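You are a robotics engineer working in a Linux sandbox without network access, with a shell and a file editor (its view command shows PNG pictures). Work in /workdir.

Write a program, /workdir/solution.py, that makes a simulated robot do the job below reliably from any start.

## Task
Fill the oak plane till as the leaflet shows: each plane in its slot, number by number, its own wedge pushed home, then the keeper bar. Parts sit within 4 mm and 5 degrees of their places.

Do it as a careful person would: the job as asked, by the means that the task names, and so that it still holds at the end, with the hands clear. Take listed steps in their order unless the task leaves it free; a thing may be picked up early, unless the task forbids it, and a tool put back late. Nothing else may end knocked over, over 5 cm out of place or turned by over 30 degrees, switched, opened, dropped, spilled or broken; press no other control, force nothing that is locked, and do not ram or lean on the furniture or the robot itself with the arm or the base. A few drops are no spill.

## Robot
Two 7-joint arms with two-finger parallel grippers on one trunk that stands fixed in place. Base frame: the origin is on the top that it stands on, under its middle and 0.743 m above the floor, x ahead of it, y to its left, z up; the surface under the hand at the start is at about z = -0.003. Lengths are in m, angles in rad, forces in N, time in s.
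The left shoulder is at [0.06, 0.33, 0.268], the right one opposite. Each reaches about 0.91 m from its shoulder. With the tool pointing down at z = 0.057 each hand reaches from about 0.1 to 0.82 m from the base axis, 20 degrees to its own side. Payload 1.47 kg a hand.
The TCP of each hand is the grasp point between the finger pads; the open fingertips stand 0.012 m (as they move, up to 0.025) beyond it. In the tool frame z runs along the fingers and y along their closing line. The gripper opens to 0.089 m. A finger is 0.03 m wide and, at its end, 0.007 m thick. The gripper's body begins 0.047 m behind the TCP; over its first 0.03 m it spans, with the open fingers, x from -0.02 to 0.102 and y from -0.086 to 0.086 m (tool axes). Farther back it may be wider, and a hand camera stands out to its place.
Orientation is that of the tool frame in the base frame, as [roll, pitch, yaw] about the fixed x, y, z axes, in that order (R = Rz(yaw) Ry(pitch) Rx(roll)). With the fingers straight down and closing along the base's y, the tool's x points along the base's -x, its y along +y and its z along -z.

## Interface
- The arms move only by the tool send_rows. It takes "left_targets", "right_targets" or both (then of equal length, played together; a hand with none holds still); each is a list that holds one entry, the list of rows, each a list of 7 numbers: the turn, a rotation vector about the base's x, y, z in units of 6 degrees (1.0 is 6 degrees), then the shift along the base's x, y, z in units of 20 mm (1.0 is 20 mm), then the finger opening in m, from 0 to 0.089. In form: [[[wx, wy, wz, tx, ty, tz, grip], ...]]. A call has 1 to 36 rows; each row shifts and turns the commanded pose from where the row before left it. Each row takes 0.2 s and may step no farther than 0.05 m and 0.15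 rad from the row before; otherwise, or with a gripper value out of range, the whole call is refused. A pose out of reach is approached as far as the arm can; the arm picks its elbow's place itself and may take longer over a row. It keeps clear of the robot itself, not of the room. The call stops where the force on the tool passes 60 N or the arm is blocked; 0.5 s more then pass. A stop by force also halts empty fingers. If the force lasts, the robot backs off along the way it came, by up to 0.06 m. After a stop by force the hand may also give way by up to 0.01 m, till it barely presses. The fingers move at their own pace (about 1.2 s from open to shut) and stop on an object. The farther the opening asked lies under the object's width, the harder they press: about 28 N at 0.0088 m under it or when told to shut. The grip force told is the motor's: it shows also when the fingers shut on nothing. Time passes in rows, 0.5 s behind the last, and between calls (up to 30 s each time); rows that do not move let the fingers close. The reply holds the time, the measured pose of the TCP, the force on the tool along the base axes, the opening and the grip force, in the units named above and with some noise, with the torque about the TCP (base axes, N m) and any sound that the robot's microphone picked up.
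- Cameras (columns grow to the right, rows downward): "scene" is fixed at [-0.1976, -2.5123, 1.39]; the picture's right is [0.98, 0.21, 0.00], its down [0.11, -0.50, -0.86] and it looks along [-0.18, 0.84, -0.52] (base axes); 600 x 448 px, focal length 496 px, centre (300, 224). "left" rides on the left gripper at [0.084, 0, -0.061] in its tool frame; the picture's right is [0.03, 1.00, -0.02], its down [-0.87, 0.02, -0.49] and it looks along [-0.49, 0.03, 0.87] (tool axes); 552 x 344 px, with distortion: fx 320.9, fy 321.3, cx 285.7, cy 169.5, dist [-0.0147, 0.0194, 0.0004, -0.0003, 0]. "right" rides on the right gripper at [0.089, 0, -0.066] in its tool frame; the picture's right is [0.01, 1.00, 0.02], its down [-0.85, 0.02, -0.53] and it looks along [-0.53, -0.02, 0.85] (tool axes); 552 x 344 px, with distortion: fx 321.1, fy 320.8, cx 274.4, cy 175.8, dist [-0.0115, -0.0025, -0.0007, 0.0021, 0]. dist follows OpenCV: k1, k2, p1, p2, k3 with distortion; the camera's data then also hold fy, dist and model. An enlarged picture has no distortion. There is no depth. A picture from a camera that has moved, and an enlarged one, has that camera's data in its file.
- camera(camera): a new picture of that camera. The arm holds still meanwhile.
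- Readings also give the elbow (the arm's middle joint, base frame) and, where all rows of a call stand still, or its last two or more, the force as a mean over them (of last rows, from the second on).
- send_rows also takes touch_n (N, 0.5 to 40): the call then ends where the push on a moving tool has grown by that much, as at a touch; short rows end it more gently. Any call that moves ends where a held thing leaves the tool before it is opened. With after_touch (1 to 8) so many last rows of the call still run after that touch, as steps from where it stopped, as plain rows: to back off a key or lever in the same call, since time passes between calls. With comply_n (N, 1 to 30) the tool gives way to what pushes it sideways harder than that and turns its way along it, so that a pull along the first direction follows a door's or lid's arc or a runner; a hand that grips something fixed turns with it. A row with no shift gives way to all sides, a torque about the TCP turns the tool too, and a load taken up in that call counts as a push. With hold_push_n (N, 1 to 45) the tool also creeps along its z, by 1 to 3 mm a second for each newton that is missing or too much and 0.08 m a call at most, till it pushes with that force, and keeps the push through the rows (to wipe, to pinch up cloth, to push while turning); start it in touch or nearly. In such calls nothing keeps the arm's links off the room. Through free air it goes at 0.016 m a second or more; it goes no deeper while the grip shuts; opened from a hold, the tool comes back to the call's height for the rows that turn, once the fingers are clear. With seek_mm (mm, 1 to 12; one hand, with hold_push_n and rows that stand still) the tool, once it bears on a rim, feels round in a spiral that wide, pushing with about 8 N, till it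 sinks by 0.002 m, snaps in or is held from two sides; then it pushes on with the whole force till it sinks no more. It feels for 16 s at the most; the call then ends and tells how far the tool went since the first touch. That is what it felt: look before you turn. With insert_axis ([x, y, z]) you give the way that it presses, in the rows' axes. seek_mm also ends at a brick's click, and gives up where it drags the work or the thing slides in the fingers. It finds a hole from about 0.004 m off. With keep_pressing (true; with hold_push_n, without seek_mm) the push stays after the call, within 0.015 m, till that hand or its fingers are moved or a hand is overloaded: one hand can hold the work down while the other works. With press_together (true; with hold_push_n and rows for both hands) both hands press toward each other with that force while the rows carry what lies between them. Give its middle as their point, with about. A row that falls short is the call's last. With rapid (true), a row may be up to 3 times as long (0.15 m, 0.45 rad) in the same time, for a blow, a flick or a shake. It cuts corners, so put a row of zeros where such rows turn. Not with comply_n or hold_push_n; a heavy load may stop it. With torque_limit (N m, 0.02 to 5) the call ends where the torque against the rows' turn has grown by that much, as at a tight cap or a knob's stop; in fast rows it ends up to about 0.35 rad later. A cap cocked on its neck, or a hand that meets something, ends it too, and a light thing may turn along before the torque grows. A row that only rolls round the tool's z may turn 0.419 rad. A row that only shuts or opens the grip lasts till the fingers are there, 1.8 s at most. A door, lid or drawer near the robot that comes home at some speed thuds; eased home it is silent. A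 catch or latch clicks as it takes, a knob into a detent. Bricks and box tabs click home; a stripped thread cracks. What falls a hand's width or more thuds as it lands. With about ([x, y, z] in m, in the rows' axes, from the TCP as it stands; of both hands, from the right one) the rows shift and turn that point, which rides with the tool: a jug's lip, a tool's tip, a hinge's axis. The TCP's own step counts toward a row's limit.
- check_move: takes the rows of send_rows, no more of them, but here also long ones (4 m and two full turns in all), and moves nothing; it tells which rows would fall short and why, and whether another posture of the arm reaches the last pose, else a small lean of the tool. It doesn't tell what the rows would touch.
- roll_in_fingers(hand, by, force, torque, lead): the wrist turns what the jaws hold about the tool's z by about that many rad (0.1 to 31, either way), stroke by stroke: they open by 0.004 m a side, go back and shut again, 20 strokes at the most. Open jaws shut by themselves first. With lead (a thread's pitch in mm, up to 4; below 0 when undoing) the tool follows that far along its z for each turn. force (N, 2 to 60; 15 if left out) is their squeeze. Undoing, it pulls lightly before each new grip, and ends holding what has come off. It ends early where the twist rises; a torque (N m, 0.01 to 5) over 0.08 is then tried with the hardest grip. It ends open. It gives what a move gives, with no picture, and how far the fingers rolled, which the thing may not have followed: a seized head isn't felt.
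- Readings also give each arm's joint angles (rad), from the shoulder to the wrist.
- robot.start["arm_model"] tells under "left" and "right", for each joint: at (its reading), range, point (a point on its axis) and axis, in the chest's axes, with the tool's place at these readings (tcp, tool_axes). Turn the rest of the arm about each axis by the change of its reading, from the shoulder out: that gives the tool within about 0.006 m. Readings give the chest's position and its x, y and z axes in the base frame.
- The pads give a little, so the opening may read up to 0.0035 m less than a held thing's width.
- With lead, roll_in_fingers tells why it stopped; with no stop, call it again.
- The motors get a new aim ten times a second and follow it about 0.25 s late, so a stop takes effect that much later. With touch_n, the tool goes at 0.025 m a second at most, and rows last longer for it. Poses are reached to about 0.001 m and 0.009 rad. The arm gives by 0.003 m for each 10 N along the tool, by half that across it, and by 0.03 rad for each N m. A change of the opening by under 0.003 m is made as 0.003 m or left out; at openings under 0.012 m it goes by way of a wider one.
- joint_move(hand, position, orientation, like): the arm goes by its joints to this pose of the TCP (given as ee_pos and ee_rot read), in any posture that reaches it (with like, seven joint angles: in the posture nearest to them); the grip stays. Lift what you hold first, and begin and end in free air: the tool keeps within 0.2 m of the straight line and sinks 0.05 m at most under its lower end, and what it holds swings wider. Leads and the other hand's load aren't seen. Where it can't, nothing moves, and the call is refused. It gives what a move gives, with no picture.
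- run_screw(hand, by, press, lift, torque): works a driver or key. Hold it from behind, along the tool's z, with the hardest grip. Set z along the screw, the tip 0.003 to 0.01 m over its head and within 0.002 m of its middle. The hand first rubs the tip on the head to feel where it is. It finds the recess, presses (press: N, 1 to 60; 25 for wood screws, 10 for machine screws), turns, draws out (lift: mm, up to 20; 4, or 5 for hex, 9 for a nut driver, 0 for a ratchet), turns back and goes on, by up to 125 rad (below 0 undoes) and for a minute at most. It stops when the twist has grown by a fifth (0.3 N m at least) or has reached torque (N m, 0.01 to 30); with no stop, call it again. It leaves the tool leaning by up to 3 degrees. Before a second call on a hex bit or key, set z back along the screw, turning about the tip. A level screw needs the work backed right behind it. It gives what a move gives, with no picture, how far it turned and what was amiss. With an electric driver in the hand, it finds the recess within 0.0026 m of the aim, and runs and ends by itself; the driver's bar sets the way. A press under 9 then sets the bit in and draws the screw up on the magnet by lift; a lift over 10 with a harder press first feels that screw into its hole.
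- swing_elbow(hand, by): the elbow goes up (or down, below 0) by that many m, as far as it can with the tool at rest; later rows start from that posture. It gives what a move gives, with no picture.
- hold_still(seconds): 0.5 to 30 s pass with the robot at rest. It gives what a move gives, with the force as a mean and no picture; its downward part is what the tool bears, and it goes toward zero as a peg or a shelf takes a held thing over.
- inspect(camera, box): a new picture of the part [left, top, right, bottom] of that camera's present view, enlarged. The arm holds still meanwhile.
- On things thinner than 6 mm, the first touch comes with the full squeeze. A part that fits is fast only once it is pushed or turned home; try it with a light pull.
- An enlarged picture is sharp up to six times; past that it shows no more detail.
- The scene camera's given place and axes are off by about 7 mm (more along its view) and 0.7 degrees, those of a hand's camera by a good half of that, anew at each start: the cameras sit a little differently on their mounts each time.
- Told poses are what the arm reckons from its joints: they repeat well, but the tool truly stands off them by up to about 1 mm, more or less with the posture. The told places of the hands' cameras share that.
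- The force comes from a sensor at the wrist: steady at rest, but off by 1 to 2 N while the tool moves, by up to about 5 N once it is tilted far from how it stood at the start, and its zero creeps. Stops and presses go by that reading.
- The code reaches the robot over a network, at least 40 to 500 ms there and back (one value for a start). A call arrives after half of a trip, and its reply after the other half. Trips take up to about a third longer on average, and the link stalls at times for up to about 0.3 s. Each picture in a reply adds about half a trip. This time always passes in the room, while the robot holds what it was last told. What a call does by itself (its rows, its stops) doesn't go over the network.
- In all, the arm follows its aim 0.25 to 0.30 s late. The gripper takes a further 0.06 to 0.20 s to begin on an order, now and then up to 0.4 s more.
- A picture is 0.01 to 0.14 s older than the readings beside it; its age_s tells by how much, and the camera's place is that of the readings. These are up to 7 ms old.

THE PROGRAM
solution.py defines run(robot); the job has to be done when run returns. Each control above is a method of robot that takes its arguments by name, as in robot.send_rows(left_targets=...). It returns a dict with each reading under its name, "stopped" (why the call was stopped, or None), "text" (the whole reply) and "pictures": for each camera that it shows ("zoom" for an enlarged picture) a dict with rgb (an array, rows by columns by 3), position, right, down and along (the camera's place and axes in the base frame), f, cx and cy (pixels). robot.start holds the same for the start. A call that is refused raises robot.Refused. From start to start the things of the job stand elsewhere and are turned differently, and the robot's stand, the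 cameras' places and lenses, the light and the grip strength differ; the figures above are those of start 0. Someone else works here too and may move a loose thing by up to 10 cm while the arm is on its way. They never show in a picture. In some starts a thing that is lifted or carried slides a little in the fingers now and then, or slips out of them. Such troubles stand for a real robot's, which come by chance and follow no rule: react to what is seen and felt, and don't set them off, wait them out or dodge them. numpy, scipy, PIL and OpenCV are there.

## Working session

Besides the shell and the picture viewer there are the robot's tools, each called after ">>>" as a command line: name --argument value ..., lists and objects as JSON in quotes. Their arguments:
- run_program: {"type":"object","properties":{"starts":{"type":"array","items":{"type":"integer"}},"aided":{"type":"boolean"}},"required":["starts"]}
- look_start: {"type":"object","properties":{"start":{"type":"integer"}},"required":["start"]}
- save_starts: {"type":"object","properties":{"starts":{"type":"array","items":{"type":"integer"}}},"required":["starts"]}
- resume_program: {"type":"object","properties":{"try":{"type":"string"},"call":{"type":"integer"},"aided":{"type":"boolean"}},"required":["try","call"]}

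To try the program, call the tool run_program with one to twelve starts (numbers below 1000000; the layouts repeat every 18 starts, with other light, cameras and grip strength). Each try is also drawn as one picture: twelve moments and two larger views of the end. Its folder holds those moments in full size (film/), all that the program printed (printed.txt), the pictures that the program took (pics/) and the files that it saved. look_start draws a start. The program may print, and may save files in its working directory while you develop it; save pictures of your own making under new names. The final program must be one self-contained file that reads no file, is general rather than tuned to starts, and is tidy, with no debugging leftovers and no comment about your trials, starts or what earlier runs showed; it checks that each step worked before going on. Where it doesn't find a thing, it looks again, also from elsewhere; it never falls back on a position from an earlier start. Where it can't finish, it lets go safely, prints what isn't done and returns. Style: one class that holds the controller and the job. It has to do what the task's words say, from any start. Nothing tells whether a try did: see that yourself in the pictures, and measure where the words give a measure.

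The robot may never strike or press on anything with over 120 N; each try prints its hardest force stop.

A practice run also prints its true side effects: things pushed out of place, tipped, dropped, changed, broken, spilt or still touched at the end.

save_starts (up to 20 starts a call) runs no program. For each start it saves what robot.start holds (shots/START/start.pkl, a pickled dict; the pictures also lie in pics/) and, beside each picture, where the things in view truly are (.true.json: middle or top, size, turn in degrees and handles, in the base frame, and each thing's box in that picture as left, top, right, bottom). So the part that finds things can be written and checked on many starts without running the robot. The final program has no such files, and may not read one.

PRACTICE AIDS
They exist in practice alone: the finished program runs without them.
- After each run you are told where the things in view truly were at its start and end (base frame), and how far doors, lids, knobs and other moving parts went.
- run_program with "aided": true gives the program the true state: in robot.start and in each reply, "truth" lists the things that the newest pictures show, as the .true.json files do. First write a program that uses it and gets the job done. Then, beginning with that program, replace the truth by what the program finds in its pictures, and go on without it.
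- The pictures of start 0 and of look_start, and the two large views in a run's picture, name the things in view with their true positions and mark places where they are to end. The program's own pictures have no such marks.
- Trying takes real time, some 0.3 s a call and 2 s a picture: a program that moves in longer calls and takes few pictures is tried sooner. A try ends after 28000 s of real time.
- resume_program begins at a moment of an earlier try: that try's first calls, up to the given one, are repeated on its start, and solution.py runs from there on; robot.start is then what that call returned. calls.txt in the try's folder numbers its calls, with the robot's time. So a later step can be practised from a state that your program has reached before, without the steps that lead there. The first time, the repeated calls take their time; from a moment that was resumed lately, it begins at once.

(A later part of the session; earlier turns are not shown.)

```bash
cd /workdir; cat src/e*.py
```

```text
    # ------------------------------------------------------------ finding

    def seen_at(self, view, points, screens):
        """The colours that a view shows at points of the base frame, and which of them it sees."""
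        local = apply(inverse(self.camera_of(view)), points)
        seen = unobstructed(view, local.reshape(-1, 3), screens).reshape(points.shape[:-1])
        return sample(view.image, project(view, local)), seen

    def find_wall(self, views, bearings):
        """The upright plane over the line where the green mat ends, in one of these directions."""
        along, out = np.meshgrid(np.arange(-0.7, 0.7, 0.02), np.arange(0.4, 1.0, 0.002), indexing="ij")
        screens, best = [self.screens(view, self.till) for view in views], (-1, None)
        for bearing in bearings:
            pose = level([0, 0, self.top], bearing)
            points, score = apply(pose, np.dstack([out, along, 0 * out])), 0
            for view, hiding in zip(views, screens):
                colours, seen = self.seen_at(view, points, hiding)
                seen = cv2.erode(seen.astype(np.uint8), np.ones((1, 15))) > 0
                green = np.where(seen, cv2.blur(greenness(colours), (11, 1)), np.nan)
                beyond = np.fmax.accumulate(green[:, ::-1], axis=1)[:, ::-1]
                score += np.nansum((green[:, :-12] - beyond[:, 12:]).clip(-0.1, 0.1), axis=0)
            if score.max() > best[0]:
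                best = (score.max(), -np.r_[pose[:3, 0], out[0, score.argmax() + 6]])
        return best[1]

    def bare(self, points):
        """Whether the overviews show green mat at all these points."""
        likeness = np.zeros(len(points))
        for view in self.overviews:
            pixels = project(view, apply(inverse(self.camera_of(view)), points))
            likeness = np.maximum(likeness, view.likeness["mat"][cells(view, pixels)] * in_picture(view, pixels))
        return likeness.min() > 0.4

    def mask(self, view, target):
        """Marks as free the pixels that show neither the fingers nor, roughly, another known thing."""
        view.free = np.ones(view.image.shape[:2], np.float32)
        to_camera = inverse(self.camera_of(view))
        tool, opening = view.fingers[0]
        bodies = [apply(tool, edges[:, 0]) for edges, _ in finger_boxes(opening)]
        bodies += [apply(self.pose_of(thing), thing.shape.lines[:, 0]) for thing in self.parts + [self.leaflet]
                   if thing is not target and thing.pose is not None]
        for points in bodies:
            outline = cv2.convexHull(project(view, apply(to_camera, points)).clip(-5000, 5000).astype(np.int32))
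            cv2.fillConvexPoly(view.free, outline, 0)
        view.free[[0, -1]] = view.free[:, [0, -1]] = 0

    def possible(self, thing, poses):
        """The poses in which a thing is within reach and clear of the walls, the robot and other things."""
        if thing is self.leaflet:
            poses = poses[(poses[:, 0, 0] > 0) & (norm(poses[:, :3, 3] - self.till.pose[:3, 3]) < 0.35)]
        points = carried(poses, as_spheres(thing.shape.core[:8]))
        columns = [self.arms[hand].point[0, :2] for hand in HANDS] + [MAST]
        clear = (self.room(points, [thing]) > -3 * MM) & (norm(points[..., None, :2] - columns).min(2) > 0.07)
        return poses[(clear & (points[..., 0] > 0) & (points[..., 0] < REACH)).all(1)]

    def vote(self, votes, thing, poses, views, doubt):
        """The share of the votes that each pose gets in all views; doubt counts against little evidence."""
        got, due = sum(votes(view, inverse(self.camera_of(view)) @ poses, thing) for view in views)
        return got / (due + doubt)

    def best_voted(self, thing, poses, views, count):
        """The poses that agree best with the colours and edges of the views, best first."""
        tints = self.vote(tint_votes, thing, poses, views, 3)
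        poses, tints = poses[tints > 0.25], tints[tints > 0.25]
        return poses[np.argsort(-0.5 * tints - self.vote(edge_votes, thing, poses, views, 15))[:count]]

    def candidates(self, thing, views, rests, count=5):
        """Fitted poses at which the thing may rest in the views, each with a score, best first."""
        step, poses, fits = max(thing.shape.size) / 40, [], []
        for view in views:
            self.mask(view, thing)
            for rest in rests:
                own = poses_on_lines(view, self.camera_of(view), thing.shape, rest, step)
                for some in np.array_split(own, len(own) // 15000 + 1):
                    poses.append(self.best_voted(thing, self.possible(thing, some), [view], 100 + 200 // len(rests)))
        poses = self.best_voted(thing, np.vstack(poses), views, 1000)
        while len(poses) and len(fits) < count:
            fits.append(self.rate(thing, poses[0], views))
            poses = poses[norm(carried(poses - poses[0], as_spheres(thing.shape.core[:8]))).max(1) > 0.012]
        return sorted(fits, key=lambda found: -found.score)

    def rate(self, thing, guess, views, spread=(2, 2, 0.5, 0, 0, 1)):
        """Fits a thing to the views that show it, and scores the fit by its edges and colour."""
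        views = [view for view in views if self.vote(tint_votes, thing, guess[None], [view], 1)[0] > 0]
        found = self.fit(thing, guess, views, spread, reaches=(3, 2, 1.5))
        found.tint = self.vote(tint_votes, thing, found.pose[None], views, 3)[0] if views else 0
        found.thing, found.score = thing, found.share * found.amount / (found.amount + 8) + 0.5 * found.tint
        return found

    def best_find(self, thing, views, rests, needed=FOUND):
        """The best pose for a thing in the views, or None."""
        fits = [found for found in self.candidates(thing, views, rests)
                if found.score > needed and len(self.possible(thing, found.pose[None]))]
        return fits[0] if fits else None

    def rests(self, part, heights=None):
        """How a part may lie: upright on the top or in the rest, or else on any face at these heights (mm)."""
        if heights is None:
            return [frame((self.top + height * MM) * UP) for height in (0, GROOVE_FLOOR)[:1 + (part.kind == "wedge")]]
        back = turn([0, -10.5 * DEG * (part.kind == "wedge"), 0])
        faces = [np.eye(3), turn([np.pi / 2, 0, 0]), turn([-np.pi / 2, 0, 0]), turn([np.pi, 0, 0]) @ back]
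        return [frame((self.top + height * self.unit - (part.shape.points @ face[2]).min()) * UP, face)
                for face in faces[:2 if part.kind == "keeper" else 4] for height in heights]

    def find_parts(self, parts, views, heights=None):
        """Finds parts in the views, the clearest first, so that none takes another's place."""
        for part in parts:
            self.forget(part)
        finds = [self.best_find(part, views, self.rests(part, heights)) for part in parts]
        while any(finds):
            *finds, found = sorted(filter(None, finds), key=lambda found: found.score)
            if len(self.possible(found.thing, found.pose[None])):
                found.thing.pose = found.pose
            else:
                finds.append(self.best_find(found.thing, views, self.rests(found.thing, heights)))

    def overview(self, attempt):
        """Pictures of the whole top from high above; each attempt looks from other places."""
        x, views = 0.35 + 0.06 * ((attempt + 1) % 3 - 1), []
        wall = self.walls[0]
        ys = np.linspace(-0.41, (wall[3] + 0.17 - x * wall[0]) / wall[1], 7)
        for y in [*ys[ys <= 0.11][::-1], *ys[ys > 0.11][::-1]]:
            point = np.array([x, y, self.top])
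            self.look_at(self.nearest_hand(point), point, 0.43, -90, 4 * (attempt % 4))
            views.append(prepare_search(self.shoot(self.nearest_hand(point))))
        self.overviews = views
        return views

    def close_views(self, point):
        """Two near pictures of a place on the top, from either side."""
        hand, views = self.nearest_hand(point), []
        for tilt in (25, -15):
            self.look_at(hand, np.r_[point[:2], self.top + 0.02], 0.28, -90, tilt)
            views.append(prepare_search(self.shoot(hand)))
        return views

    def find_loose_parts(self, views):
        """Finds all parts that are still to go in; the small wedges take a second, nearer look."""
        loose = [part for part in self.parts if not part.done]
        wedges = [part for part in loose if part.kind == "wedge"]
        for part in loose:
            self.forget(part)
        self.find_parts([part for part in loose if part.kind != "wedge"], views)
        self.find_parts(wedges, views)
        points, near = np.array([self.middle_of(wedge) for wedge in wedges if wedge.pose is not None]), []
        while len(points):
            neighbours = norm(points[:, None] - points) < 0.11
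            group = neighbours[neighbours.sum(1).argmax()]
            near += self.close_views(points[group].mean(0))
            points = points[~group]
        if near:
            self.find_parts(wedges, near)

    def find_again(self, part, attempt):
        """Looks for a part around where it was last, then over the whole top."""
        self.forget(part)
        if part.near is not None:
            self.find_parts([part], self.close_views(part.near), FALLEN)
        if part.pose is None:
            self.find_parts([part], self.overview(attempt), FALLEN)
        if part.pose is not None and (part.near is None or norm((self.middle_of(part) - part.near)[:2]) > 0.06):
            self.find_parts([part], self.close_views(self.middle_of(part)), FALLEN)
        if part.pose is None:
            raise RuntimeError(f"the {part.name} is nowhere to be seen")

    def find_till_again(self, attempt):
        self.till.near = None

    def survey(self, attempt):
        """Finds the walls, the till, the leaflet and the parts, and calibrates the cameras."""
        if not self.walls:
            self.first_views = [prepare_search(self.view_of(hand, self.robot.start["pictures"][hand])) for hand in HANDS]
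            self.finger_views = [view for hand in HANDS for view in self.calibrate_on_fingers(hand)]
            self.walls = [self.find_wall(self.first_views, np.arange(78, 103) * DEG)]
        views, ground = self.overview(attempt), frame(self.top * UP)
        sizes = [ground @ np.diag([growth] * 3 + [1]) for growth in np.arange(0.9, 1.12, 0.025) / self.scale]
        till = self.best_find(self.till, views, sizes, 0.5)
        if not till:
            raise RuntimeError("the till isn't to be seen")
        self.set_scale(self.scale * norm(till.pose[:3, 0]))
        self.till.pose = level([*till.pose[:2, 3], self.top], heading(till.pose))
        leaflet = self.best_find(self.leaflet, views + self.first_views, [ground], 0.5)
        if not leaflet:
            raise RuntimeError("the till's leaflet isn't to be seen")
        self.leaflet.pose = leaflet.pose
        self.walls = [self.find_wall(views + self.first_views, heading(self.till.pose) + (side + np.arange(-2, 3)) * DEG)
                      for side in (90, 0)]
        till_views = []
        for hand in HANDS:
            for yaw, tilt in ((-90, -10), (-90, 25), (90, 15)):
                self.look_at(hand, self.till.pose[:3, 3], 0.42, yaw, tilt)
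                till_views.append(self.shoot(hand, self.outline_of(self.till)))
        if self.calibrate_on_till(self.finger_views, till_views) < 0.4:
            raise RuntimeError("the pictures of the till don't agree")
        self.find_loose_parts(views)
```

```bash
cd /workdir; cat src/f*.py
```

```text
    # ------------------------------------------------------------ where parts belong and how to hold them

    def places(self, part):
        """The poses in which a part is where the leaflet shows it."""
        if part.kind == "plane":
            return [self.till.pose @ frame(self.unit * np.array([SLOT_X, SLOT_Y[part.index], SLOT_FLOOR]))]
        if part.kind == "keeper":
            seat = self.unit * np.array([PIN[0], 0, POST_TOP])
            return [self.till.pose @ level(seat, yaw * DEG) for yaw in (90, -90)]
        mouth = frame(self.unit * np.array([BED_MOUTH, 0, PLANE_HEIGHT]), turn([0, BED_ANGLE, 0]))
        return [self.planes[part.index].pose @ mouth @ frame([self.unit * (HOME_DEPTH - WEDGE_REACH), 0, 0])]

    def place_like(self, part, pose):
        return min(self.places(part), key=lambda place: abs(place - pose).sum())

    def way_in(self, part):
        """The shift that takes a part from just outside its place into it."""
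        if part.kind == "wedge":
            return self.places(part)[0][:3, 0] * (HOME_DEPTH + 5) * self.unit
        return -UP * 30 * self.unit

    def short_of(self, part):
        """How far a part still is from its place, along its way in."""
        way = self.way_in(part)
        return (apply(self.places(part)[0], part.shape.middle) - self.middle_of(part)) @ way / norm(way)

    def is_in(self, part, short=2.5 * MM):
        """Whether a part is in its place, or on its way in by no more than short."""
        way, middle, pose = self.way_in(part), frame(part.shape.middle), self.pose_of(part)
        pushed = moved(pose, way / norm(way) * np.clip(self.short_of(part), -3 * MM, short))
        return self.short_of(part) < short and close(pushed @ middle, self.place_like(part, pose) @ middle, 3, 3.5)

    def grips(self, part):
        """Ways to hold a part, best first: the tool's pose in its frame, and how little each is liked.

        The roll tells from which side the tool comes; only a final grip can put the part in.
        """
        grips = []
        for roll in (0, 90, -90, 180):
            side = frame(rotation=turn([roll * DEG, 0, 0]))
            points = part.shape.points @ side[:3, :3]
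            alongs, depths, leans = GRIPS["blade" if roll and part.kind == "wedge" else part.kind]
            for along, lean, depth, yaw in itertools.product(alongs, leans, depths, (0, np.pi)):
                across = points[abs(points[:, 0] - along * self.unit) < 16 * MM, 1]
                width = across.max() - across.min()
                lowest = max(points[:, 2].max() - depth * self.unit, points[:, 2].min() + 2.5 * MM)
                tip, sine, cosine = fingertip(width), np.sin(lean * DEG), np.cos(lean * DEG)
                position = [along * self.unit - (tip - 12 * MM) * sine, across.min() + width / 2,
                            lowest + (tip - 3 * MM) * cosine + (13 * abs(sine) + 3) * MM]
                pose = side @ frame(position, turn([0, -lean * DEG, 0]) @ pointing(yaw))
                grips.append(Record(pose=pose, entry=pose, width=width, roll=roll, cost=alongs[along] + depths[depth], what=(along, lean, depth, round(yaw), roll),
                                    final=not roll and (part.kind != "wedge" or (along < 10 and lean > 0 and yaw > 0))))
        return sorted(grips, key=lambda grip: grip.cost)

    def free_grips(self, part):
        """The grips for which the fingers have room where the part lies, with their opening.

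        Beside something tall the hand may come in askew; the part rights itself as the fingers shut.
        """
        free = []
        for grip in self.grips(part):
            ways = []
            for askew in (0, 4, -4, 8, -8):
                entry = grip.pose @ frame(rotation=turn(askew * DEG * grip.pose[0, :3]))
                grasp = part.pose @ entry
                if grasp[2, 2] < -0.6 and abs(grasp[2, 1]) < 0.75 and all(cost for cost, *_ in ways):
                    room = self.room(carried(grasp[None], self.body("left", grip.width + 4 * MM)), [part]).min()
                    ways += [(max(0, 6 - room / MM) / 2.5 + abs(askew) / 3, room, entry)] * int(room > MM)
            if ways:
                cost, room, grip.entry = min(ways, key=lambda way: way[0])
                grip.opening = min(grip.width + 4 * MM + min(1.2 * room, 10 * MM), WIDE_OPEN)
                grip.cost += cost + abs(grip.roll) / 15
                free.append(grip)
        return free

    def partners(self, part, grip):
        """The grips, a quarter turn nearer to upright, with which the other hand can take a part over."""
        first = carried(grip.pose[None], self.body("right", min(grip.width + 8 * MM, WIDE_OPEN)))[0]
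        for other in sorted(self.grips(part), key=lambda other: not other.final):
            if abs(other.roll) == abs(grip.roll) - 90:
                other.opening = min(other.width + 14 * MM, WIDE_OPEN)
                second = carried(other.pose[None], self.body("right", other.opening))[0]
                if (norm(first[:, None, :3] - second[:, :3]) - first[:, None, 3] - second[:, 3]).min() > 8 * MM:
                    yield other

    def reachable_place(self, hand, part, grip):
        """A place of the part into which this hand can put it with this grip, and the wrist's angle there."""
        body, found = self.body(hand, grip.width + 6 * MM), []
        for place in self.places(part) if grip.final else ():
            inside, outside = (self.stance(hand, pose @ grip.pose, body, [part])
                               for pose in (place, moved(place, HOVER * UP - self.way_in(part))))
            if inside and outside:
                found.append(Record(place=place, wrist=inside.joints[6]))
        return min(found, key=lambda option: abs(option.wrist), default=None)

    def pick_options(self, hand, part, grips, direct):
        """The grips that a hand can reach and go on with, about best first, each with its cost and the way to it.

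        The tool should stand upright at the part's place or, if it is to set the part down, where that lies.
        """
        stand = self.places(part)[0] if direct else part.pose
        for cost, grip in sorted(((grip.cost + norm(lean_and_yaw(stand @ grip.pose)[0]) / (10 * DEG), grip)
                                  for grip in grips), key=lambda pair: pair[0]):
            grasp, body = part.pose @ grip.entry, self.body(hand, grip.opening)
            there = self.stance(hand, grasp, body, [part])
            target = there and self.reachable_place(hand, part, grip)
            if not there or (direct and not target) or (grip.roll and not any(self.partners(part, grip))):
                continue
            legs = self.route(hand, moved(grasp, 0.1 * way_out(grasp)), body)
            last = legs and self.line(hand, legs[-1].joints, grasp, body, [part])
            if last and last.room.min() > 0:
                twist = abs(target.wrist - there.joints[6]) if target else 0
                yield Record(grip=grip, legs=legs, cost=cost + 0.3 * twist)

    def plan_pick(self, part):
        """A hand, a grip and the way to it; if possible one with which the part can go straight in."""
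        near, grips = self.nearest_hand(self.middle_of(part)), self.free_grips(part)
        for direct, hand in itertools.product((True, False), (near, other_hand(near))):
            suited = [grip for grip in grips if grip.final or not direct]
            if suited:
                self.park(other_hand(hand))
            options = list(itertools.islice(self.pick_options(hand, part, suited, direct), 3))
            if options:
                best = min(options, key=lambda option: option.cost)
                return hand, best.grip, best.legs
        self.forget(part)
        raise RuntimeError(f"there is no way to hold the {part.name}")

    # ------------------------------------------------------------ picking up and letting go

    def close_on(self, hand, part, grip):
        """Brings the open fingers round a part from just outside, and shuts them on it."""
        grasp = self.pose_of(part) @ grip.entry
        outside = moved(grasp, 0.04 * way_out(grasp))
        play = 3 * MM if part.kind == "wedge" and grip.roll % 180 else MM + 0.01 * grip.width
        self.move(hand, outside)
        if not self.glide(hand, grasp, touch_n=6) or close(self.tool(hand), grasp, 4, 2):
            self.set_fingers(hand, 0)
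            if abs(self.gap(hand) + 0.2 * MM - grip.width) < play:
                part.in_hand = inverse(self.tool(hand)) @ grasp @ inverse(grip.pose)
                part.in_hand[1, 3] = inverse(grip.pose)[1, 3]
                self.held = {hand: part, other_hand(hand): None}
                return
            self.set_fingers(hand, grip.opening)
        self.glide(hand, outside)
        if not any(self.held.values()):
            self.forget(part)
        raise RuntimeError(f"the fingers didn't get round the {part.name}")

    def pick(self, part):
        """Measures a part from just above, takes it and lifts it."""
        hand, grip, legs = self.plan_pick(part)
        self.set_fingers(hand, grip.opening)
        if not self.follow(hand, legs):
            raise RuntimeError(f"the {hand} arm can't get at the {part.name}")
        self.measure(part, [self.shoot(hand, self.outline_of(part))], (3, 3, 0.5, 0, 0, 2))
        self.close_on(hand, part, grip)
        self.move(hand, moved(self.aims[hand], 0.04 * UP))
        return hand, grip

    def let_go(self, hand):
        """Opens the fingers a little and draws them away from a part that is borne otherwise."""
        part = self.held[hand]
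        if part:
            part.pose, self.held[hand] = self.pose_of(part), None
        self.set_fingers(hand, self.gap(hand) + 7 * MM)
        self.glide(hand, moved(self.aims[hand], 0.06 * way_out(self.aims[hand])))

    def meetings(self, giver, part, grip):
        """Poses of a held part in mid air, near and low ones first, each with a grip for the other hand."""
        here, taker = self.middle_of(part), other_hand(giver)
        spots = itertools.product((0.3, 0.38, 0.46), np.arange(-0.3, 0.45, 0.1), self.top + np.array([0.12, 0.19, 0.26]))
        others = list(itertools.islice(self.partners(part, grip), 40))
        for spot, yaw, roll in itertools.product(sorted(spots, key=lambda spot: norm(spot - here) + spot[2]),
                                                 (0, 180, 35, -35, 145, -145), {other.roll for other in others}):
            slant = turn([-(grip.roll / 2 if abs(grip.roll) == 90 else 1.5 * roll) * DEG, 0, 0])
            pose = level(spot, yaw * DEG) @ frame(rotation=slant) @ frame(-part.shape.middle)
            giving = self.stance(giver, pose @ inverse(part.in_hand), self.present_body(giver))
            for other in others[::3] if giving else ():
                body = self.body(taker, other.opening)
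                if other.roll == roll and self.stance(taker, pose @ other.pose, body, [part], giving.joints):
                    yield pose, other
                    break

    def hand_over(self, giver, grip):
        """Passes a part that lay on its side to the other hand; gives that hand and its grip."""
        part, taker = self.held[giver], other_hand(giver)
        for pose, other in self.meetings(giver, part, grip):
            self.park(taker)
            self.set_fingers(taker, other.opening)
            grasp = pose @ other.pose
            if self.go(giver, pose @ inverse(part.in_hand)) and self.go(taker, moved(grasp, 0.08 * way_out(grasp))):
                self.measure_in_hand(giver, [self.shoot(hand, self.outline_of(part)) for hand in HANDS])
                self.close_on(taker, part, other)
                self.let_go(giver)
                self.park(giver)
                return taker, other
        raise RuntimeError(f"the hands can't meet to turn the {part.name}")

    def free_spots(self, hand, part):
        """Upright poses of a part on bare mat, with room around it, those handiest for this arm first."""
        handy = (np.array([0.42, self.arms[hand].point[0, 1]]) + self.middle_of(part)[:2]) / 2
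        grid = sorted(itertools.product(np.arange(0.18, 0.66, 0.04), np.arange(-0.6, 0.7, 0.04)),
                      key=lambda spot: norm(spot - handy))
        around = np.array(list(itertools.product(np.linspace(-0.5, 0.5, 9), (-0.5, 0, 0.5), (0,))))
        around = around * (part.shape.size + 0.07)
        yaws = sorted(np.arange(-180, 180, 30) * DEG, key=lambda yaw: abs(wrap(yaw - heading(self.pose_of(part)))))
        for spot, yaw in itertools.product(grid, yaws):
            pose = level([*spot, self.top], yaw)
            points = apply(pose, around)
            if self.room(as_spheres(points + 0.02 * UP), [part]).min() > 0.02 and self.bare(points):
                yield pose @ frame(part.shape.middle * [-1, -1, 0])

    def set_down(self, hand):
        """Puts the held part on the mat, where it can be taken anew with a good grip."""
        part = self.held[hand]
        self.park(other_hand(hand))
        body, grip = self.body(hand, min(self.gap(hand) + 8 * MM, WIDE_OPEN)), inverse(part.in_hand)
        wanted = [good for good in self.grips(part)
                  if good.final and not good.cost and (self.places(part)[0] @ good.pose)[2, 2] < -0.96]
        face = min(self.rests(part, (0,)), key=lambda rest: (rest @ grip)[2, 2])
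        for upright in self.free_spots(hand, part):
            pose = moved(upright, -self.top * UP) @ face
            if (self.stance(hand, pose @ grip, body, [part])
                    and any(self.stance(hand, upright @ good.pose, body, [part]) for good in wanted)
                    and self.go(hand, moved(pose @ grip, 0.045 * UP))):
                self.glide(hand, moved(pose @ grip, -0.01 * UP), 0.004, touch_n=6)
                self.let_go(hand)
                part.pose = pose
                return
        raise RuntimeError(f"there is no place to set the {part.name} down")

    def fetch(self, part):
        """Takes a part up with a grip that can put it in; gives the hand and the place."""
        for _ in range(3):
            hand, grip = self.pick(part)
            while grip.roll:
                hand, grip = self.hand_over(hand, grip)
            target = self.reachable_place(hand, part, grip)
            if target:
                return hand, target.place
            self.set_down(hand)
        raise RuntimeError(f"no grip on the {part.name} leads to its place")

    # ------------------------------------------------------------ putting in

    def watch(self, hand, part):
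        """Aims a free hand's camera at a part's place from that hand's side."""
        distance, aside, tilt = VIEWS[part.kind]
        point = apply(self.places(part)[0], part.shape.middle) - self.way_in(part) / 2
        side = np.sign(self.arms[hand].point[0, 1])
        self.aim_camera(hand, point, distance, heading(self.till.pose) / DEG - side * (90 + aside), tilt)

    def shoot_place(self, hand, part):
        points = apply(self.places(part)[0], part.shape.points)
        if self.held[hand] is None:
            points = np.vstack([points, points - self.way_in(part) + HOVER * UP])
        return self.shoot(hand, points, 0.02)

    def measure_place(self, part, views):
        """Measures the till anew, for a wedge also its plane, and ties the views to what was measured."""
        holder = self.planes[part.index] if part.kind == "wedge" else self.till
        self.measure(self.till, views, (2, 2, 0.2, 0, 0, 0.5))
        if holder is not self.till:
            self.measure(holder, views, (1, 0.4, 0.1, 0, 0, 0.2))
        for view in views:
            self.register(view, holder)

    def sight(self, hand, part):
        """Measures a held part against its place with both cameras, and gives that place."""
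        views = [self.shoot_place(side, part) for side in HANDS]
        self.measure_place(part, views)
        self.measure_in_hand(hand, views)
        return self.place_like(part, self.pose_of(part))

    def seat(self, hand, part):
        """Lowers a plane or the keeper into its place; where it catches, tries a little to the side."""
        way = self.way_in(part)
        for along, across in ((0, 0), (0, 0), (2.5, 0), (-2.5, 0), (0, 2), (0, -2)):
            goal = self.sight(hand, part) @ frame([along * MM, across * MM, 0]) @ inverse(part.in_hand)
            self.glide(hand, moved(goal, -way), touch_n=8)
            self.glide(hand, moved(goal, 0.2 * way), 0.004, touch_n=8)
            if self.short_of(part) > 4 * MM:
                self.sight(hand, part)
            if self.short_of(part) < 4 * MM:
                return
            self.move(hand, moved(goal, -1.3 * way))
        raise RuntimeError(f"the {part.name} won't go into its place")

    def enter(self, hand, wedge):
        """Feels a wedge's tip into the mortise: once in, it slides on or holds against a light pull."""
        def line_up(across):
            place = self.sight(hand, wedge)
            goal = moved(place @ frame([0, across * MM, 2.5 * MM]), -self.way_in(wedge)) @ inverse(wedge.in_hand)
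            self.send(hand, [*between(self.aims[hand], goal, 0.012)[1:], goal, goal])
            return goal, place[:3, 0], place[:3, 2]

        line_up(0)
        for offset in (0, 1.3, -1.3, 0, 2.6, -2.6):
            outside, axis, off_bed = line_up(offset)
            unloaded = self.force(hand)
            if self.glide(hand, moved(outside, 0.02 * axis - 0.002 * off_bed), 0.0015, touch_n=6):
                self.send(hand, [moved(self.aims[hand], -0.004 * axis)] * 3)
                if (self.force(hand) - unloaded) @ axis > 1.2:
                    return
            else:
                self.sight(hand, wedge)
                if self.is_in(wedge, (HOME_DEPTH - 5) * self.unit):
                    return
            self.glide(hand, moved(outside, 0.003 * UP), 0.004, touch_n=5)
        raise RuntimeError(f"the {wedge.name} won't enter its mortise")

    def drive(self, hand, wedge):
        """Pushes an entered wedge down its bed, the last of the way slowly, as hard as the fingers hold it."""
        axis, start = self.places(wedge)[0][:3, 0], self.aims[hand]
        near, beyond = (moved(start, (self.short_of(wedge) + extra) * axis) for extra in (-0.004, 0.014))
        self.send(hand, [*between(start, near, 0.005)[1:], *between(near, beyond, 0.0015)[1:]], touch_n=22)
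        self.send(hand, [moved(self.aims[hand], min(self.force(hand) @ axis, 0) * GIVE * axis)])

    def press(self, hand, wedge):
        """Presses a tight wedge home with the shut fingers on its head; tells whether the hand got at it."""
        place = self.places(wedge)[0]
        axis, head = place[:3, 0], apply(wedge.pose, [0, 0, HEAD_RADIUS * self.unit])
        way = (self.short_of(wedge) + 0.015) * axis
        self.set_fingers(hand, 0)
        for lean, yaw in itertools.product((35, 25, 15, 5), (np.pi, 0)):
            rotation = place[:3, :3] @ turn([0, -BED_ANGLE - lean * DEG, 0]) @ pointing(yaw)
            ready = frame(head - rotation[:, 2] * (fingertip(0) + HEAD_RADIUS * self.unit) - 0.015 * axis, rotation)
            if self.stance(hand, moved(ready, way), self.body(hand, 0), [wedge]) and self.go(hand, ready):
                self.glide(hand, moved(ready, way + 0.016 * axis), 0.002, touch_n=40)
                self.move(hand, ready)
                return True
        return False

    def inspect_place(self, hand, part):
        """Takes a part's pose from a picture of its place if it is there or on its way in, else forgets it."""
        view = self.shoot_place(hand, part)
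        self.measure_place(part, [view])
        place, way = self.places(part)[0], self.way_in(part)
        shares = np.arange(0, 0.95, 0.07) if part.kind == "wedge" else (0, 0.35, 0.7)
        spread = (2, 0.3, 0.7, 0, 0.7, 0.2) if part.kind == "wedge" else (1.5, 0.4, 3, 0.3, 2, 0.2)
        found = max((self.fit(part, moved(place, -share * way), [view], spread, place @ frame(part.shape.middle))
                     for share in shares), key=lambda found: found.share)
        if found.share > SEEN[part.kind]:
            part.pose = found.pose
        else:
            self.forget(part)

    def put_in(self, part):
        """Fetches a part and puts it into its place while the other hand watches."""
        hand, place = self.fetch(part)
        outside = moved(place, -self.way_in(part)) @ inverse(part.in_hand)
        self.travel(hand, [moved(outside, share * HOVER * UP) for share in (1, 0.6, 1.6)])
        self.watch(other_hand(hand), part)
        if part.kind == "wedge":
            self.enter(hand, part)
            self.drive(hand, part)
        else:
            self.seat(hand, part)
        self.let_go(hand)
        self.inspect_place(other_hand(hand), part)

    def install(self, part, attempt):
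        """Brings a part into its place, and sees that it sits there."""
        entered = (HOME_DEPTH if part.kind == "wedge" else 2.5) * self.unit
        if self.till.near is not None:
            self.find_till_again(attempt)
        if part.pose is None:
            self.find_again(part, attempt)
        if not self.is_in(part, entered):
            self.put_in(part)
        for hand in HANDS if part.kind == "wedge" else ():
            if part.pose is not None and self.is_in(part, entered) and self.short_of(part) > 1.5 * MM:
                self.park(other_hand(hand))
                if self.press(hand, part):
                    self.watch(hand, part)
                    self.inspect_place(hand, part)
        if part.pose is None or not self.is_in(part):
            self.forget(part)
            raise RuntimeError(f"the {part.name} doesn't sit in its place")
        if part.kind == "plane":
            part.pose = self.places(part)[0]
        part.done = True

    # ------------------------------------------------------------ the job

    def empty_hands(self):
        for hand in HANDS:
            if self.held[hand]:
                self.set_down(hand)
            elif not self.openings[hand]:
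                self.let_go(hand)

    def persist(self, step):
        """Tries a step until it works, each time with empty hands."""
        for attempt in range(ATTEMPTS):
            try:
                self.empty_hands()
                step(attempt)
                return True
            except (RuntimeError, self.robot.Refused) as trouble:
                print(f"Trouble: {trouble}.")
        return False

    def stand_clear(self, _attempt):
        for hand in HANDS:
            self.park(hand)

    def run(self):
        if self.persist(self.survey):
            for part in self.parts:
                if not self.persist(partial(self.install, part)):
                    break
        self.persist(self.stand_clear)
        missing = [part.name for part in self.parts if not part.done]
        print("Not in place: " + ", ".join(missing) + "." if missing else "The till is filled.")


def run(robot):
    TillFiller(robot).run()
```

```bash
cd /workdir; cat dev/log.py; cat dev/raw.py; cat dev/off.py; cat dev/lg.py; cat dev/see.py
```

```text
import pickle,time,sys,traceback
np.set_printoptions(precision=1,suppress=True,linewidth=220)
import builtins,re
LOG=open('log.txt','w',buffering=1)
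def log(*a): LOG.write(re.sub(r'\[ ','[',re.sub(r' +',' ',' '.join(map(str,a)))).replace(', ',',')+'\n')
def print(*a): log('!!',*a); builtins.print('#%d'%CUR[0].robot.n,*a)
CUR=[None]
NAMES={'oak plane till':'oak till','leaflet':'paper leaflet','keeper bar':'oak keeper'}
def extra(rep): return [f'{q}:{v}' for q,v in rep.items() if not re.match('left_|right_|chest|stopped|text|clock|pictures|truth|(left|right) joints allow',q)]
def stop(rep): return 'STOP '+re.sub(r'stopped in |\(\w+ hand\)|; the commanded pose.*','',rep['stopped']).replace('the force on the tool changed by as much as was asked','touch')[:200] if rep['stopped'] else ''
def where(k=2):
    f=sys._getframe(2); n=[]
    while f and len(n)<k:
        if f.f_code.co_name not in('send','glide','follow','move','travel','run','<module>','call','<lambda>','<listcomp>','<genexpr>') and f.f_code.co_name not in n: n.append(f.f_code.co_name)
        f=f.f_back
    return '<'.join(n)
def six(T): return np.r_[T[:3,3]*1e3,Rotation.from_matrix(T[:3,:3]).as_euler('xyz',degrees=True)]
class Spy:
    def __init__(s,r): s.r=r; s.start=r.start; s.Refused=r.Refused; s.n=0; s.truth={}; s.note(r.start)
    def note(s,rep):
        for o in rep.get('truth',[]):
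            name=NAMES.get(o['name'],o['name']); p=s.truth.get(name)
            if p and 'centre' in p and 'centre' in o and (np.abs(np.subtract(p['centre'],o['centre'])).max()>.0015 or p.get('tilt')!=o.get('tilt')): log('  TRUE' if any(t and t.name==name for t in s.f.held.values()) else '  MOVED',name,o['centre'],o.get('yaw'),o.get('tilt'),o['foot_top_z'],'by',np.subtract(o['centre'],p['centre'])*1e3)
            s.truth[name]=dict(o,n=s.n)
    def __getattr__(s,k):
        def call(**a):
            try: rep=getattr(s.r,k)(**a)
            except s.Refused as e: s.n+=1; log('#%d'%s.n,k,'REFUSED',e); raise
            s.n+=1
            if k=='send_rows':
                h='left' if 'left_targets' in a else 'right'
                log('#%d %.0fs'%(s.n,rep['clock']),h[0],where(),len(a[h+'_targets'][0]),{q:v for q,v in a.items() if 'targets' not in q and 'axis' not in q} or '',np.array(rep[h+'_ee_pos'])*1e3,np.degrees(rep[h+'_ee_rot']),'F',rep[h+'_contact_force'],'M',rep[h+'_wrist_torque'],'g %.1f %.0f'%(rep[h+'_gripper_width']*1e3,rep[h+'_grip_force']),stop(rep),*extra(rep))
            elif k=='joint_move': log('#%d %.0fs'%(s.n,rep['clock']),a['hand'][0],'swing',where(),np.array(rep[a['hand']+'_ee_pos'])*1e3,'dq %.2f'%abs(np.subtract(rep[a['hand']+'_joint angles'],a['like'])).max(),'F',rep[a['hand']+'_contact_force'],'g %.1f'%(rep[a['hand']+'_gripper_width']*1e3),stop(rep),*extra(rep))
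            elif k not in('camera','inspect'): log('#%d'%s.n,k,rep['stopped'])
            s.note(rep); return rep
        return call
class Logged(TillFiller):
    def __init__(s,robot): super().__init__(Spy(robot)); s.robot.f=s; CUR[0]=s; s.fits=[]
    def shoot(s,*a,**k):
        v=super().shoot(*a,**k); v.n=s.robot.n; s.fits=[]; return v
    def state(s):
        return dict(errors=s.camera_errors,scale=s.scale,top=s.top,walls=s.walls,poses={t.name:t.pose for t in s.things},in_hand={t.name:t.in_hand for t in s.things},done={t.name:t.done for t in s.things},near={t.name:t.near for t in s.things},
                    held={h:t and t.name for h,t in s.held.items()},mounts=s.mounts,readings={k:v for k,v in s.readings.items() if k not in('pictures','text','truth')},truth=dict(s.robot.truth),openings=dict(s.openings),aims=dict(s.aims))
    def keep(s,name,views,state=None,**k):
        pack=[dict({q:x for q,x in vars(v).items() if q in('focal','centre','told','hand','fingers','n')},jpg=cv2.imencode('.jpg',v.image.round().astype(np.uint8),[cv2.IMWRITE_JPEG_QUALITY,97,cv2.IMWRITE_JPEG_SAMPLING_FACTOR,cv2.IMWRITE_JPEG_SAMPLING_FACTOR_444])[1]) for v in views]
        pickle.dump(dict(views=pack,state=state or s.state(),**k),open(name+'.pkl','wb'))
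    def error(s,thing,pose):
        o=s.robot.truth.get(thing.name)
        if not o or pose is None: return ''
        return 'ERR%s %s %.1f'%('' if o['n']==s.robot.n else '(old)',(apply(pose,thing.shape.middle)-o['centre'])@level([0,0,0],heading(pose))[:3,:3]*1e3,(heading(pose)/DEG-o.get('yaw',0)-90*(thing.kind in('till','leaflet'))-180*(thing.kind in('plane','wedge'))+(90 if thing.kind=='keeper' else 180))%(180 if thing.kind=='keeper' else 360)-(90 if thing.kind=='keeper' else 180))
    def fit(s,thing,guess,views,spread,pivot=None,*a,**k):
        r=super().fit(thing,guess,views,spread,pivot,*a,**k); s.fits.append((r,thing,guess,views,spread,pivot,a,k)); return r
    def show(s,tag,state,pose=None):
        if not s.fits: return
        r,thing,guess,views,spread,pivot,a,k=max([f for f in s.fits if f[1] is s.fits[-1][1]],key=lambda f:f[0].share+(pose is not None and np.allclose(f[0].pose,pose,atol=2e-4)))
        name='f%04d_%s'%(views[-1].n,thing.name.replace(' ','_'))
        log('   fit',name,tag,'share %.2f of %.0f'%(r.share,r.amount),'change',six(inverse(guess@frame(thing.shape.middle))@r.pose@frame(thing.shape.middle)),s.error(thing,r.pose))
        s.keep(name,views,state,thing=thing.name,guess=guess,spread=spread,pivot=pivot,result=r.pose,args=(a,k),tag=tag,truth=dict(s.robot.truth)); s.fits=[]
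    def measure(s,*a,**k):
        st=s.state(); s.fits=[]
        try: return super().measure(*a,**k)
        finally: s.show(where(1),st)
    def register(s,view,thing):
        T=view.told; super().register(view,thing); M=thing.pose@frame(thing.shape.middle); log('    reg',view.hand[0],six(inverse(M)@view.told@inverse(T)@M),'%.2f of %.0f'%(s.fits[-1][0].share,s.fits[-1][0].amount)); s.fits=[]
    def measure_in_hand(s,hand,views):
        st=s.state(); part=s.held[hand]; s.fits=[]
        try: return super().measure_in_hand(hand,views)
        finally: s.show('in_hand',st,s.pose_of(part))
    def inspect_place(s,hand,part):
        super().inspect_place(hand,part); s.show('seat',s.state())
        if part.pose is not None: log('   off place',six(inverse(s.place_like(part,part.pose)@frame(part.shape.middle))@part.pose@frame(part.shape.middle)))
    def best_find(s,thing,views,*a,**k):
        r=super().best_find(thing,views,*a,**k)
        log('   find',thing.name,' '.join('%.2f'%c.score for c in s.last_candidates),r and '-> %.2f (%.2f of %.0f; %.2f) %s %s'%(r.score,r.share,r.amount,r.tint,six(r.pose@np.diag([1/norm(r.pose[:3,0])]*3+[1])),s.error(thing,r.pose)))
        return r
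    def candidates(s,*a,**k):
        s.last_candidates=super().candidates(*a,**k); return s.last_candidates
    def find_parts(s,parts,views,*a,**k):
        s.keep('v%04d_%s'%(s.robot.n,parts[0].name.replace(' ','_') if parts else ''),views,parts=[p.name for p in parts],args=(a,k)); return super().find_parts(parts,views,*a,**k)
    def calibrate_on_till(s,a,b):
        s.keep('c%04d'%s.robot.n,a+b); r=super().calibrate_on_till(a,b)
        log('   calibrated %.2f scale %.4f top %.1f'%(r,s.scale,s.top*1e3),*[six(e) for e in s.camera_errors.values()],s.error(s.till,s.till.pose),'walls',[round((s.till.pose[:3,3]@w[:3]-w[3])*1e3) for w in s.walls]); return r
    def overview(s,*a):
        v=super().overview(*a); s.keep('o%04d'%s.robot.n,v+s.first_views); return v
    def install(s,part,*a):
        log('==',part.name,*a,'#%d'%s.robot.n); s.keep('s%04d'%s.robot.n,[]); return super().install(part,*a)
    def plan_pick(s,*a):
        r=super().plan_pick(*a); log('   grip',r[0],r[1].what,'open %.0f'%((r[1].opening-r[1].width)*1e3)); return r
def run(robot):
    f=Logged(robot)
    try: f.run()
    except Exception: log(traceback.format_exc()); raise
    builtins.print('calls',f.robot.n,'clock %.0f'%f.readings['clock'])
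import numpy as np,cv2,re
from scipy.spatial.transform import Rotation
np.set_printoptions(precision=1,suppress=True,linewidth=220)
D=np.pi/180
def rv(v): return cv2.Rodrigues(np.asarray(v,float))[0]
class Raw:
    def __init__(s,r,h,yaw,colour,scale):
        s.r=r; s.h=h; s.o='left' if h=='right' else 'right'; s.last=r.start; s.R=rv([0,0,yaw*D])@rv([0,55*D,0]); s.p0=s.pos(); s.colour=colour; s.scale=scale; s.g=0
    def pos(s): return np.array(s.last[s.h+'_ee_pos'])
    def go(s,shifts,look=True,**k):
        s.last=s.r.send_rows(**{s.h+'_targets':[[[0,0,0,*map(float,s.R@np.array(d,float)/20),s.g] for d in shifts]]},**k); L=s.last
        t=''
        if look:
            T={o['name']:o for o in s.r.camera(camera=s.o)['truth']}; w,p=T.get(s.colour+' wedge'),T.get(s.colour+' plane')
            if w and p: t='W %s tilt %s yaw %s | P %s %s'%((np.subtract(w['centre'],p['centre'])@s.R*1e3/s.scale)+[37.7,0,-12],w['tilt'],w['yaw'],p['centre'],p['tilt'])
        snd=re.findall(r'(?i)[^\n]*(?:sound|click|thud|heard)[^\n]*',L['text'])
        print((s.pos()-s.p0)@s.R*1e3,'F',np.array(L[s.h+'_contact_force'])@s.R,'M',np.array(L[s.h+'_wrist_torque'])@s.R,np.degrees(L[s.h+'_ee_rot']),t,'STOP' if L['stopped'] else '',*snd)
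        return np.array(L[s.h+'_contact_force'])@s.R
import sys,glob,os,pickle,time,json
os.environ['OMP_NUM_THREADS']='1';os.environ['OPENBLAS_NUM_THREADS']='1'
exec(''.join(open(f).read() for f in sorted(glob.glob('/workdir/src/*.py'))))
cv2.setNumThreads(1)
np.set_printoptions(precision=2,suppress=True,linewidth=200)
def loadview(f):
    d=pickle.load(open(f,'rb')); c=d['pic']
    focal=np.array([c['f'],c.get('fy',c['f'])],np.float32);centre=np.array([c['cx'],c['cy']],np.float32)-.5
    K=np.array([[focal[0],0,centre[0]],[0,focal[1],centre[1]],[0,0,1.]]); im=c['rgb'].astype(np.float32)
    if 'dist' in c:
        m=cv2.initUndistortRectifyMap(K,np.array(c['dist']),None,K,im.shape[1::-1],cv2.CV_32FC1); im=cv2.remap(im,*m,cv2.INTER_CUBIC,borderMode=cv2.BORDER_REPLICATE).clip(0,255)
    told=frame(c['position'],Rotation.from_matrix(np.array([c['right'],c['down'],c['along']]).T).as_matrix())
    return Record(name=os.path.basename(f)[:-4],image=cv2.GaussianBlur(im,(0,0),.7),focal=focal,centre=centre,told=told,hand=d['hand'],tool=frame(*d['pose']),truth=d['truth'],opening=d['last'][d['hand']+'_gripper_width'],last=d['last'])
def draw(placed,name=None,cols=3,sc=1):
    ims={}
    for v,m,T,occ in placed:
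        if id(v) not in ims: ims[id(v)]=cv2.resize((255*(v.image[...,::-1]/255.)**.75).astype(np.uint8)[:344],None,fx=sc,fy=sc,interpolation=cv2.INTER_CUBIC)
        for a,b in (project(v,apply(T,visible_edges(v,m,T,occ)))+.5)*sc-.5: cv2.line(ims[id(v)],tuple((a*16).astype(int)),tuple(((a+b)*8).astype(int)),(255,255,0),1,cv2.LINE_AA,4)
    L=[i[::-1,::-1] for i in ims.values()]
    if name: save(L,name,cols)
    return L
def save(L,name,cols=3):
    L=L+[L[0]*0]*(-len(L)%cols)
    cv2.imwrite(name,np.vstack([np.hstack(L[i:i+cols]) for i in range(0,len(L),cols)]))
def truth(T):
    s=(T['oak plane till']['size'][0]+T['oak plane till']['size'][1]+T['keeper bar']['size'][0]+T['red plane']['size'][0])/.9832
    z0=np.mean([T[n]['centre'][2]-.034*s for n in T if n.endswith('plane') and n.split()[0] in COLOURS]+[T['oak plane till']['centre'][2]-.056*s,T['oak plane till']['foot_top_z'][0],T['oak plane till']['foot_top_z'][1]-.112*s,T['keeper bar']['centre'][2]-.007*s]*3)
    P={}
    for n,o in T.items():
        if 'yaw' not in o: continue
        c=np.array(o['centre']);a=o['yaw']*DEG
        if n=='oak plane till': P['till']=level([*c[:2],z0],a+np.pi/2)
        elif n=='leaflet': P[n]=level([*c[:2],z0],a+np.pi/2)@frame([-.0965,0,0])
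        elif n.endswith('plane'): P[n]=level([*c[:2],z0],a+np.pi)
        elif n.endswith('wedge'): P[n]=level([*c[:2],c[2]-.0112*s],a+np.pi)@frame([-.0485*s,0,0])
        else: P[n]=level([*c[:2],z0],a)
    P['oak till']=P['till'];P['paper leaflet']=P.get('leaflet');P['oak keeper']=P['keeper bar']
    return s,z0,P
def offline(st):
    f=TillFiller(Record(start=pickle.load(open(f'/workdir/shots/{st}/start.pkl','rb'))))
    V={os.path.basename(p)[:-4]:loadview(p) for p in glob.glob(f'/workdir/data/{st}/*.pkl')}
    for v in V.values(): v.fingers=[(v.told@inverse(f.mounts[v.hand]),v.opening)]
    return f,V
def pmap(fn,items):
    import multiprocessing as mp
    with mp.get_context('fork').Pool(2) as p: return p.map(fn,items,1)
def calibrated(st):
    f,V=offline(st); c=pickle.load(open('/workdir/dev/cal18.pkl','rb'))[st]; s,z0,P=truth(V['r4'].truth)
    f.camera_errors=c['errors']; f.set_scale(s); f.top=z0
    return f,V,P
class Fake:
    Refused=ValueError
    def __init__(s,f): s.f=f; s.start=f.robot.start; s.rep=dict(s.start); s.width=0
    def put(s,h,T,q,w=None):
        s.rep=dict(s.rep); s.rep.update({h+'_ee_pos':T[:3,3],h+'_ee_rot':Rotation.from_matrix(T[:3,:3]).as_euler('xyz'),h+'_joint angles':q,'stopped':None})
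        if w is not None: s.rep[h+'_gripper_width']=w or s.width
        return s.rep
    def joint_move(s,hand,position,orientation,like): return s.put(hand,frame(position,Rotation.from_euler('xyz',orientation).as_matrix()),np.array(like))
    def send_rows(s,**k):
        h='left' if 'left_targets' in k else 'right'; T=s.f.tool(h); q=s.f.joints(h)
        for row in k[h+'_targets'][0]:
            assert norm(row[:3])*6*DEG<=.15 and norm(row[3:6])<=2.5,row
            T=frame(T[:3,3]+np.array(row[3:6])*.02,turn(np.array(row[:3])*6*DEG)@T[:3,:3]); q=s.f.track(h,q,[T])[0]
        return s.put(h,T,q,row[6])
def world(st):
    f,V,P=calibrated(st); f.walls=pickle.load(open('/workdir/dev/walls.pkl','rb'))[st]; f.robot=Fake(f)
    for t in f.things: t.pose=P.get(t.name)
    return f
def unpack_views(d):
    out=[]
    for p in d['views']:
        p=dict(p); im=cv2.imdecode(p.pop('jpg'),1).astype(np.float32); out.append(Record(image=im,**p))
        if 'fingers' not in p: out[-1].fingers=[(p['tool'],p['opening'])]
    return out
def restore(path):
    d=pickle.load(open(path,'rb')); S=d['state']
    f=TillFiller(Record(start=pickle.load(open('/workdir/shots/0/start.pkl','rb'))))
    f.camera_errors=dict(S['errors']); f.set_scale(S['scale']); f.top=S['top']; f.walls=S['walls']; f.mounts=S['mounts']; f.readings=S['readings']
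    by={t.name:t for t in f.things}
    for n,t in by.items(): t.pose=S['poses'].get(n); t.in_hand=S['in_hand'].get(n); t.done=S['done'].get(n)
    f.held={h:n and by[n] for h,n in S['held'].items()}
    return f,unpack_views(d),d,by
"""lg.py run from to [width] [exclude regex]"""
import sys,re,glob
run=glob.glob('/workdir/runs/%s*/log.txt'%sys.argv[1] if '_' not in sys.argv[1] else '/workdir/runs/%s_start%s/log.txt'%tuple(sys.argv[1].split('_')))[0]
a,b=int(sys.argv[2]),int(sys.argv[3]); w=int(sys.argv[4]) if len(sys.argv)>4 else 170; n=0; out=0
for l in open(run):
    m=re.match(r'#(\d+)|.* fit f(\d+)',l)
    if m: n=int(m.group(1) or m.group(2))
    if a<=n<=b and not(len(sys.argv)>5 and re.search(sys.argv[5],l)):
        l=re.sub(r' M \[[^]]*\]| stops so far.*| head pan,tilt:\[[^]]*\]| \d+s(?= [lr] )','',l.rstrip()); l=re.sub(r"{'touch_n': ([\d.]*)}",r'T\1',l); l=re.sub(r"{'hold_push_n': ([\d.]*)}",r'P\1',l)
        print(l[:w]); out+=1
        if out>90: print('...'); break
"""see.py out cols scale pkl... : draws logged fits / views"""
from off import *
L=[]
for p in sys.argv[4:]:
    f,V,d,by=restore(p); placed=[]
    for v in V:
        if 'result' in d: placed.append((v,by[d['thing']].shape,inverse(f.camera_of(v))@d['result'],f.screens(v,by[d['thing']])))
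        else:
            placed.append((v,f.keeper.shape,frame([9,9,9]),[]))
            placed+=[(v,t.shape,inverse(f.camera_of(v))@f.pose_of(t),f.screens(v,t)) for t in f.things if t.pose is not None]
    for im in draw(placed):
        im=np.ascontiguousarray(cv2.resize(im,None,fx=float(sys.argv[3]),fy=float(sys.argv[3]),interpolation=cv2.INTER_AREA)); cv2.putText(im,p.split('/')[-2][:3]+' '+os.path.basename(p)[:-4],(3,12),0,.4,(0,255,255)); L.append(im)
save(L,sys.argv[1],int(sys.argv[2]))
```

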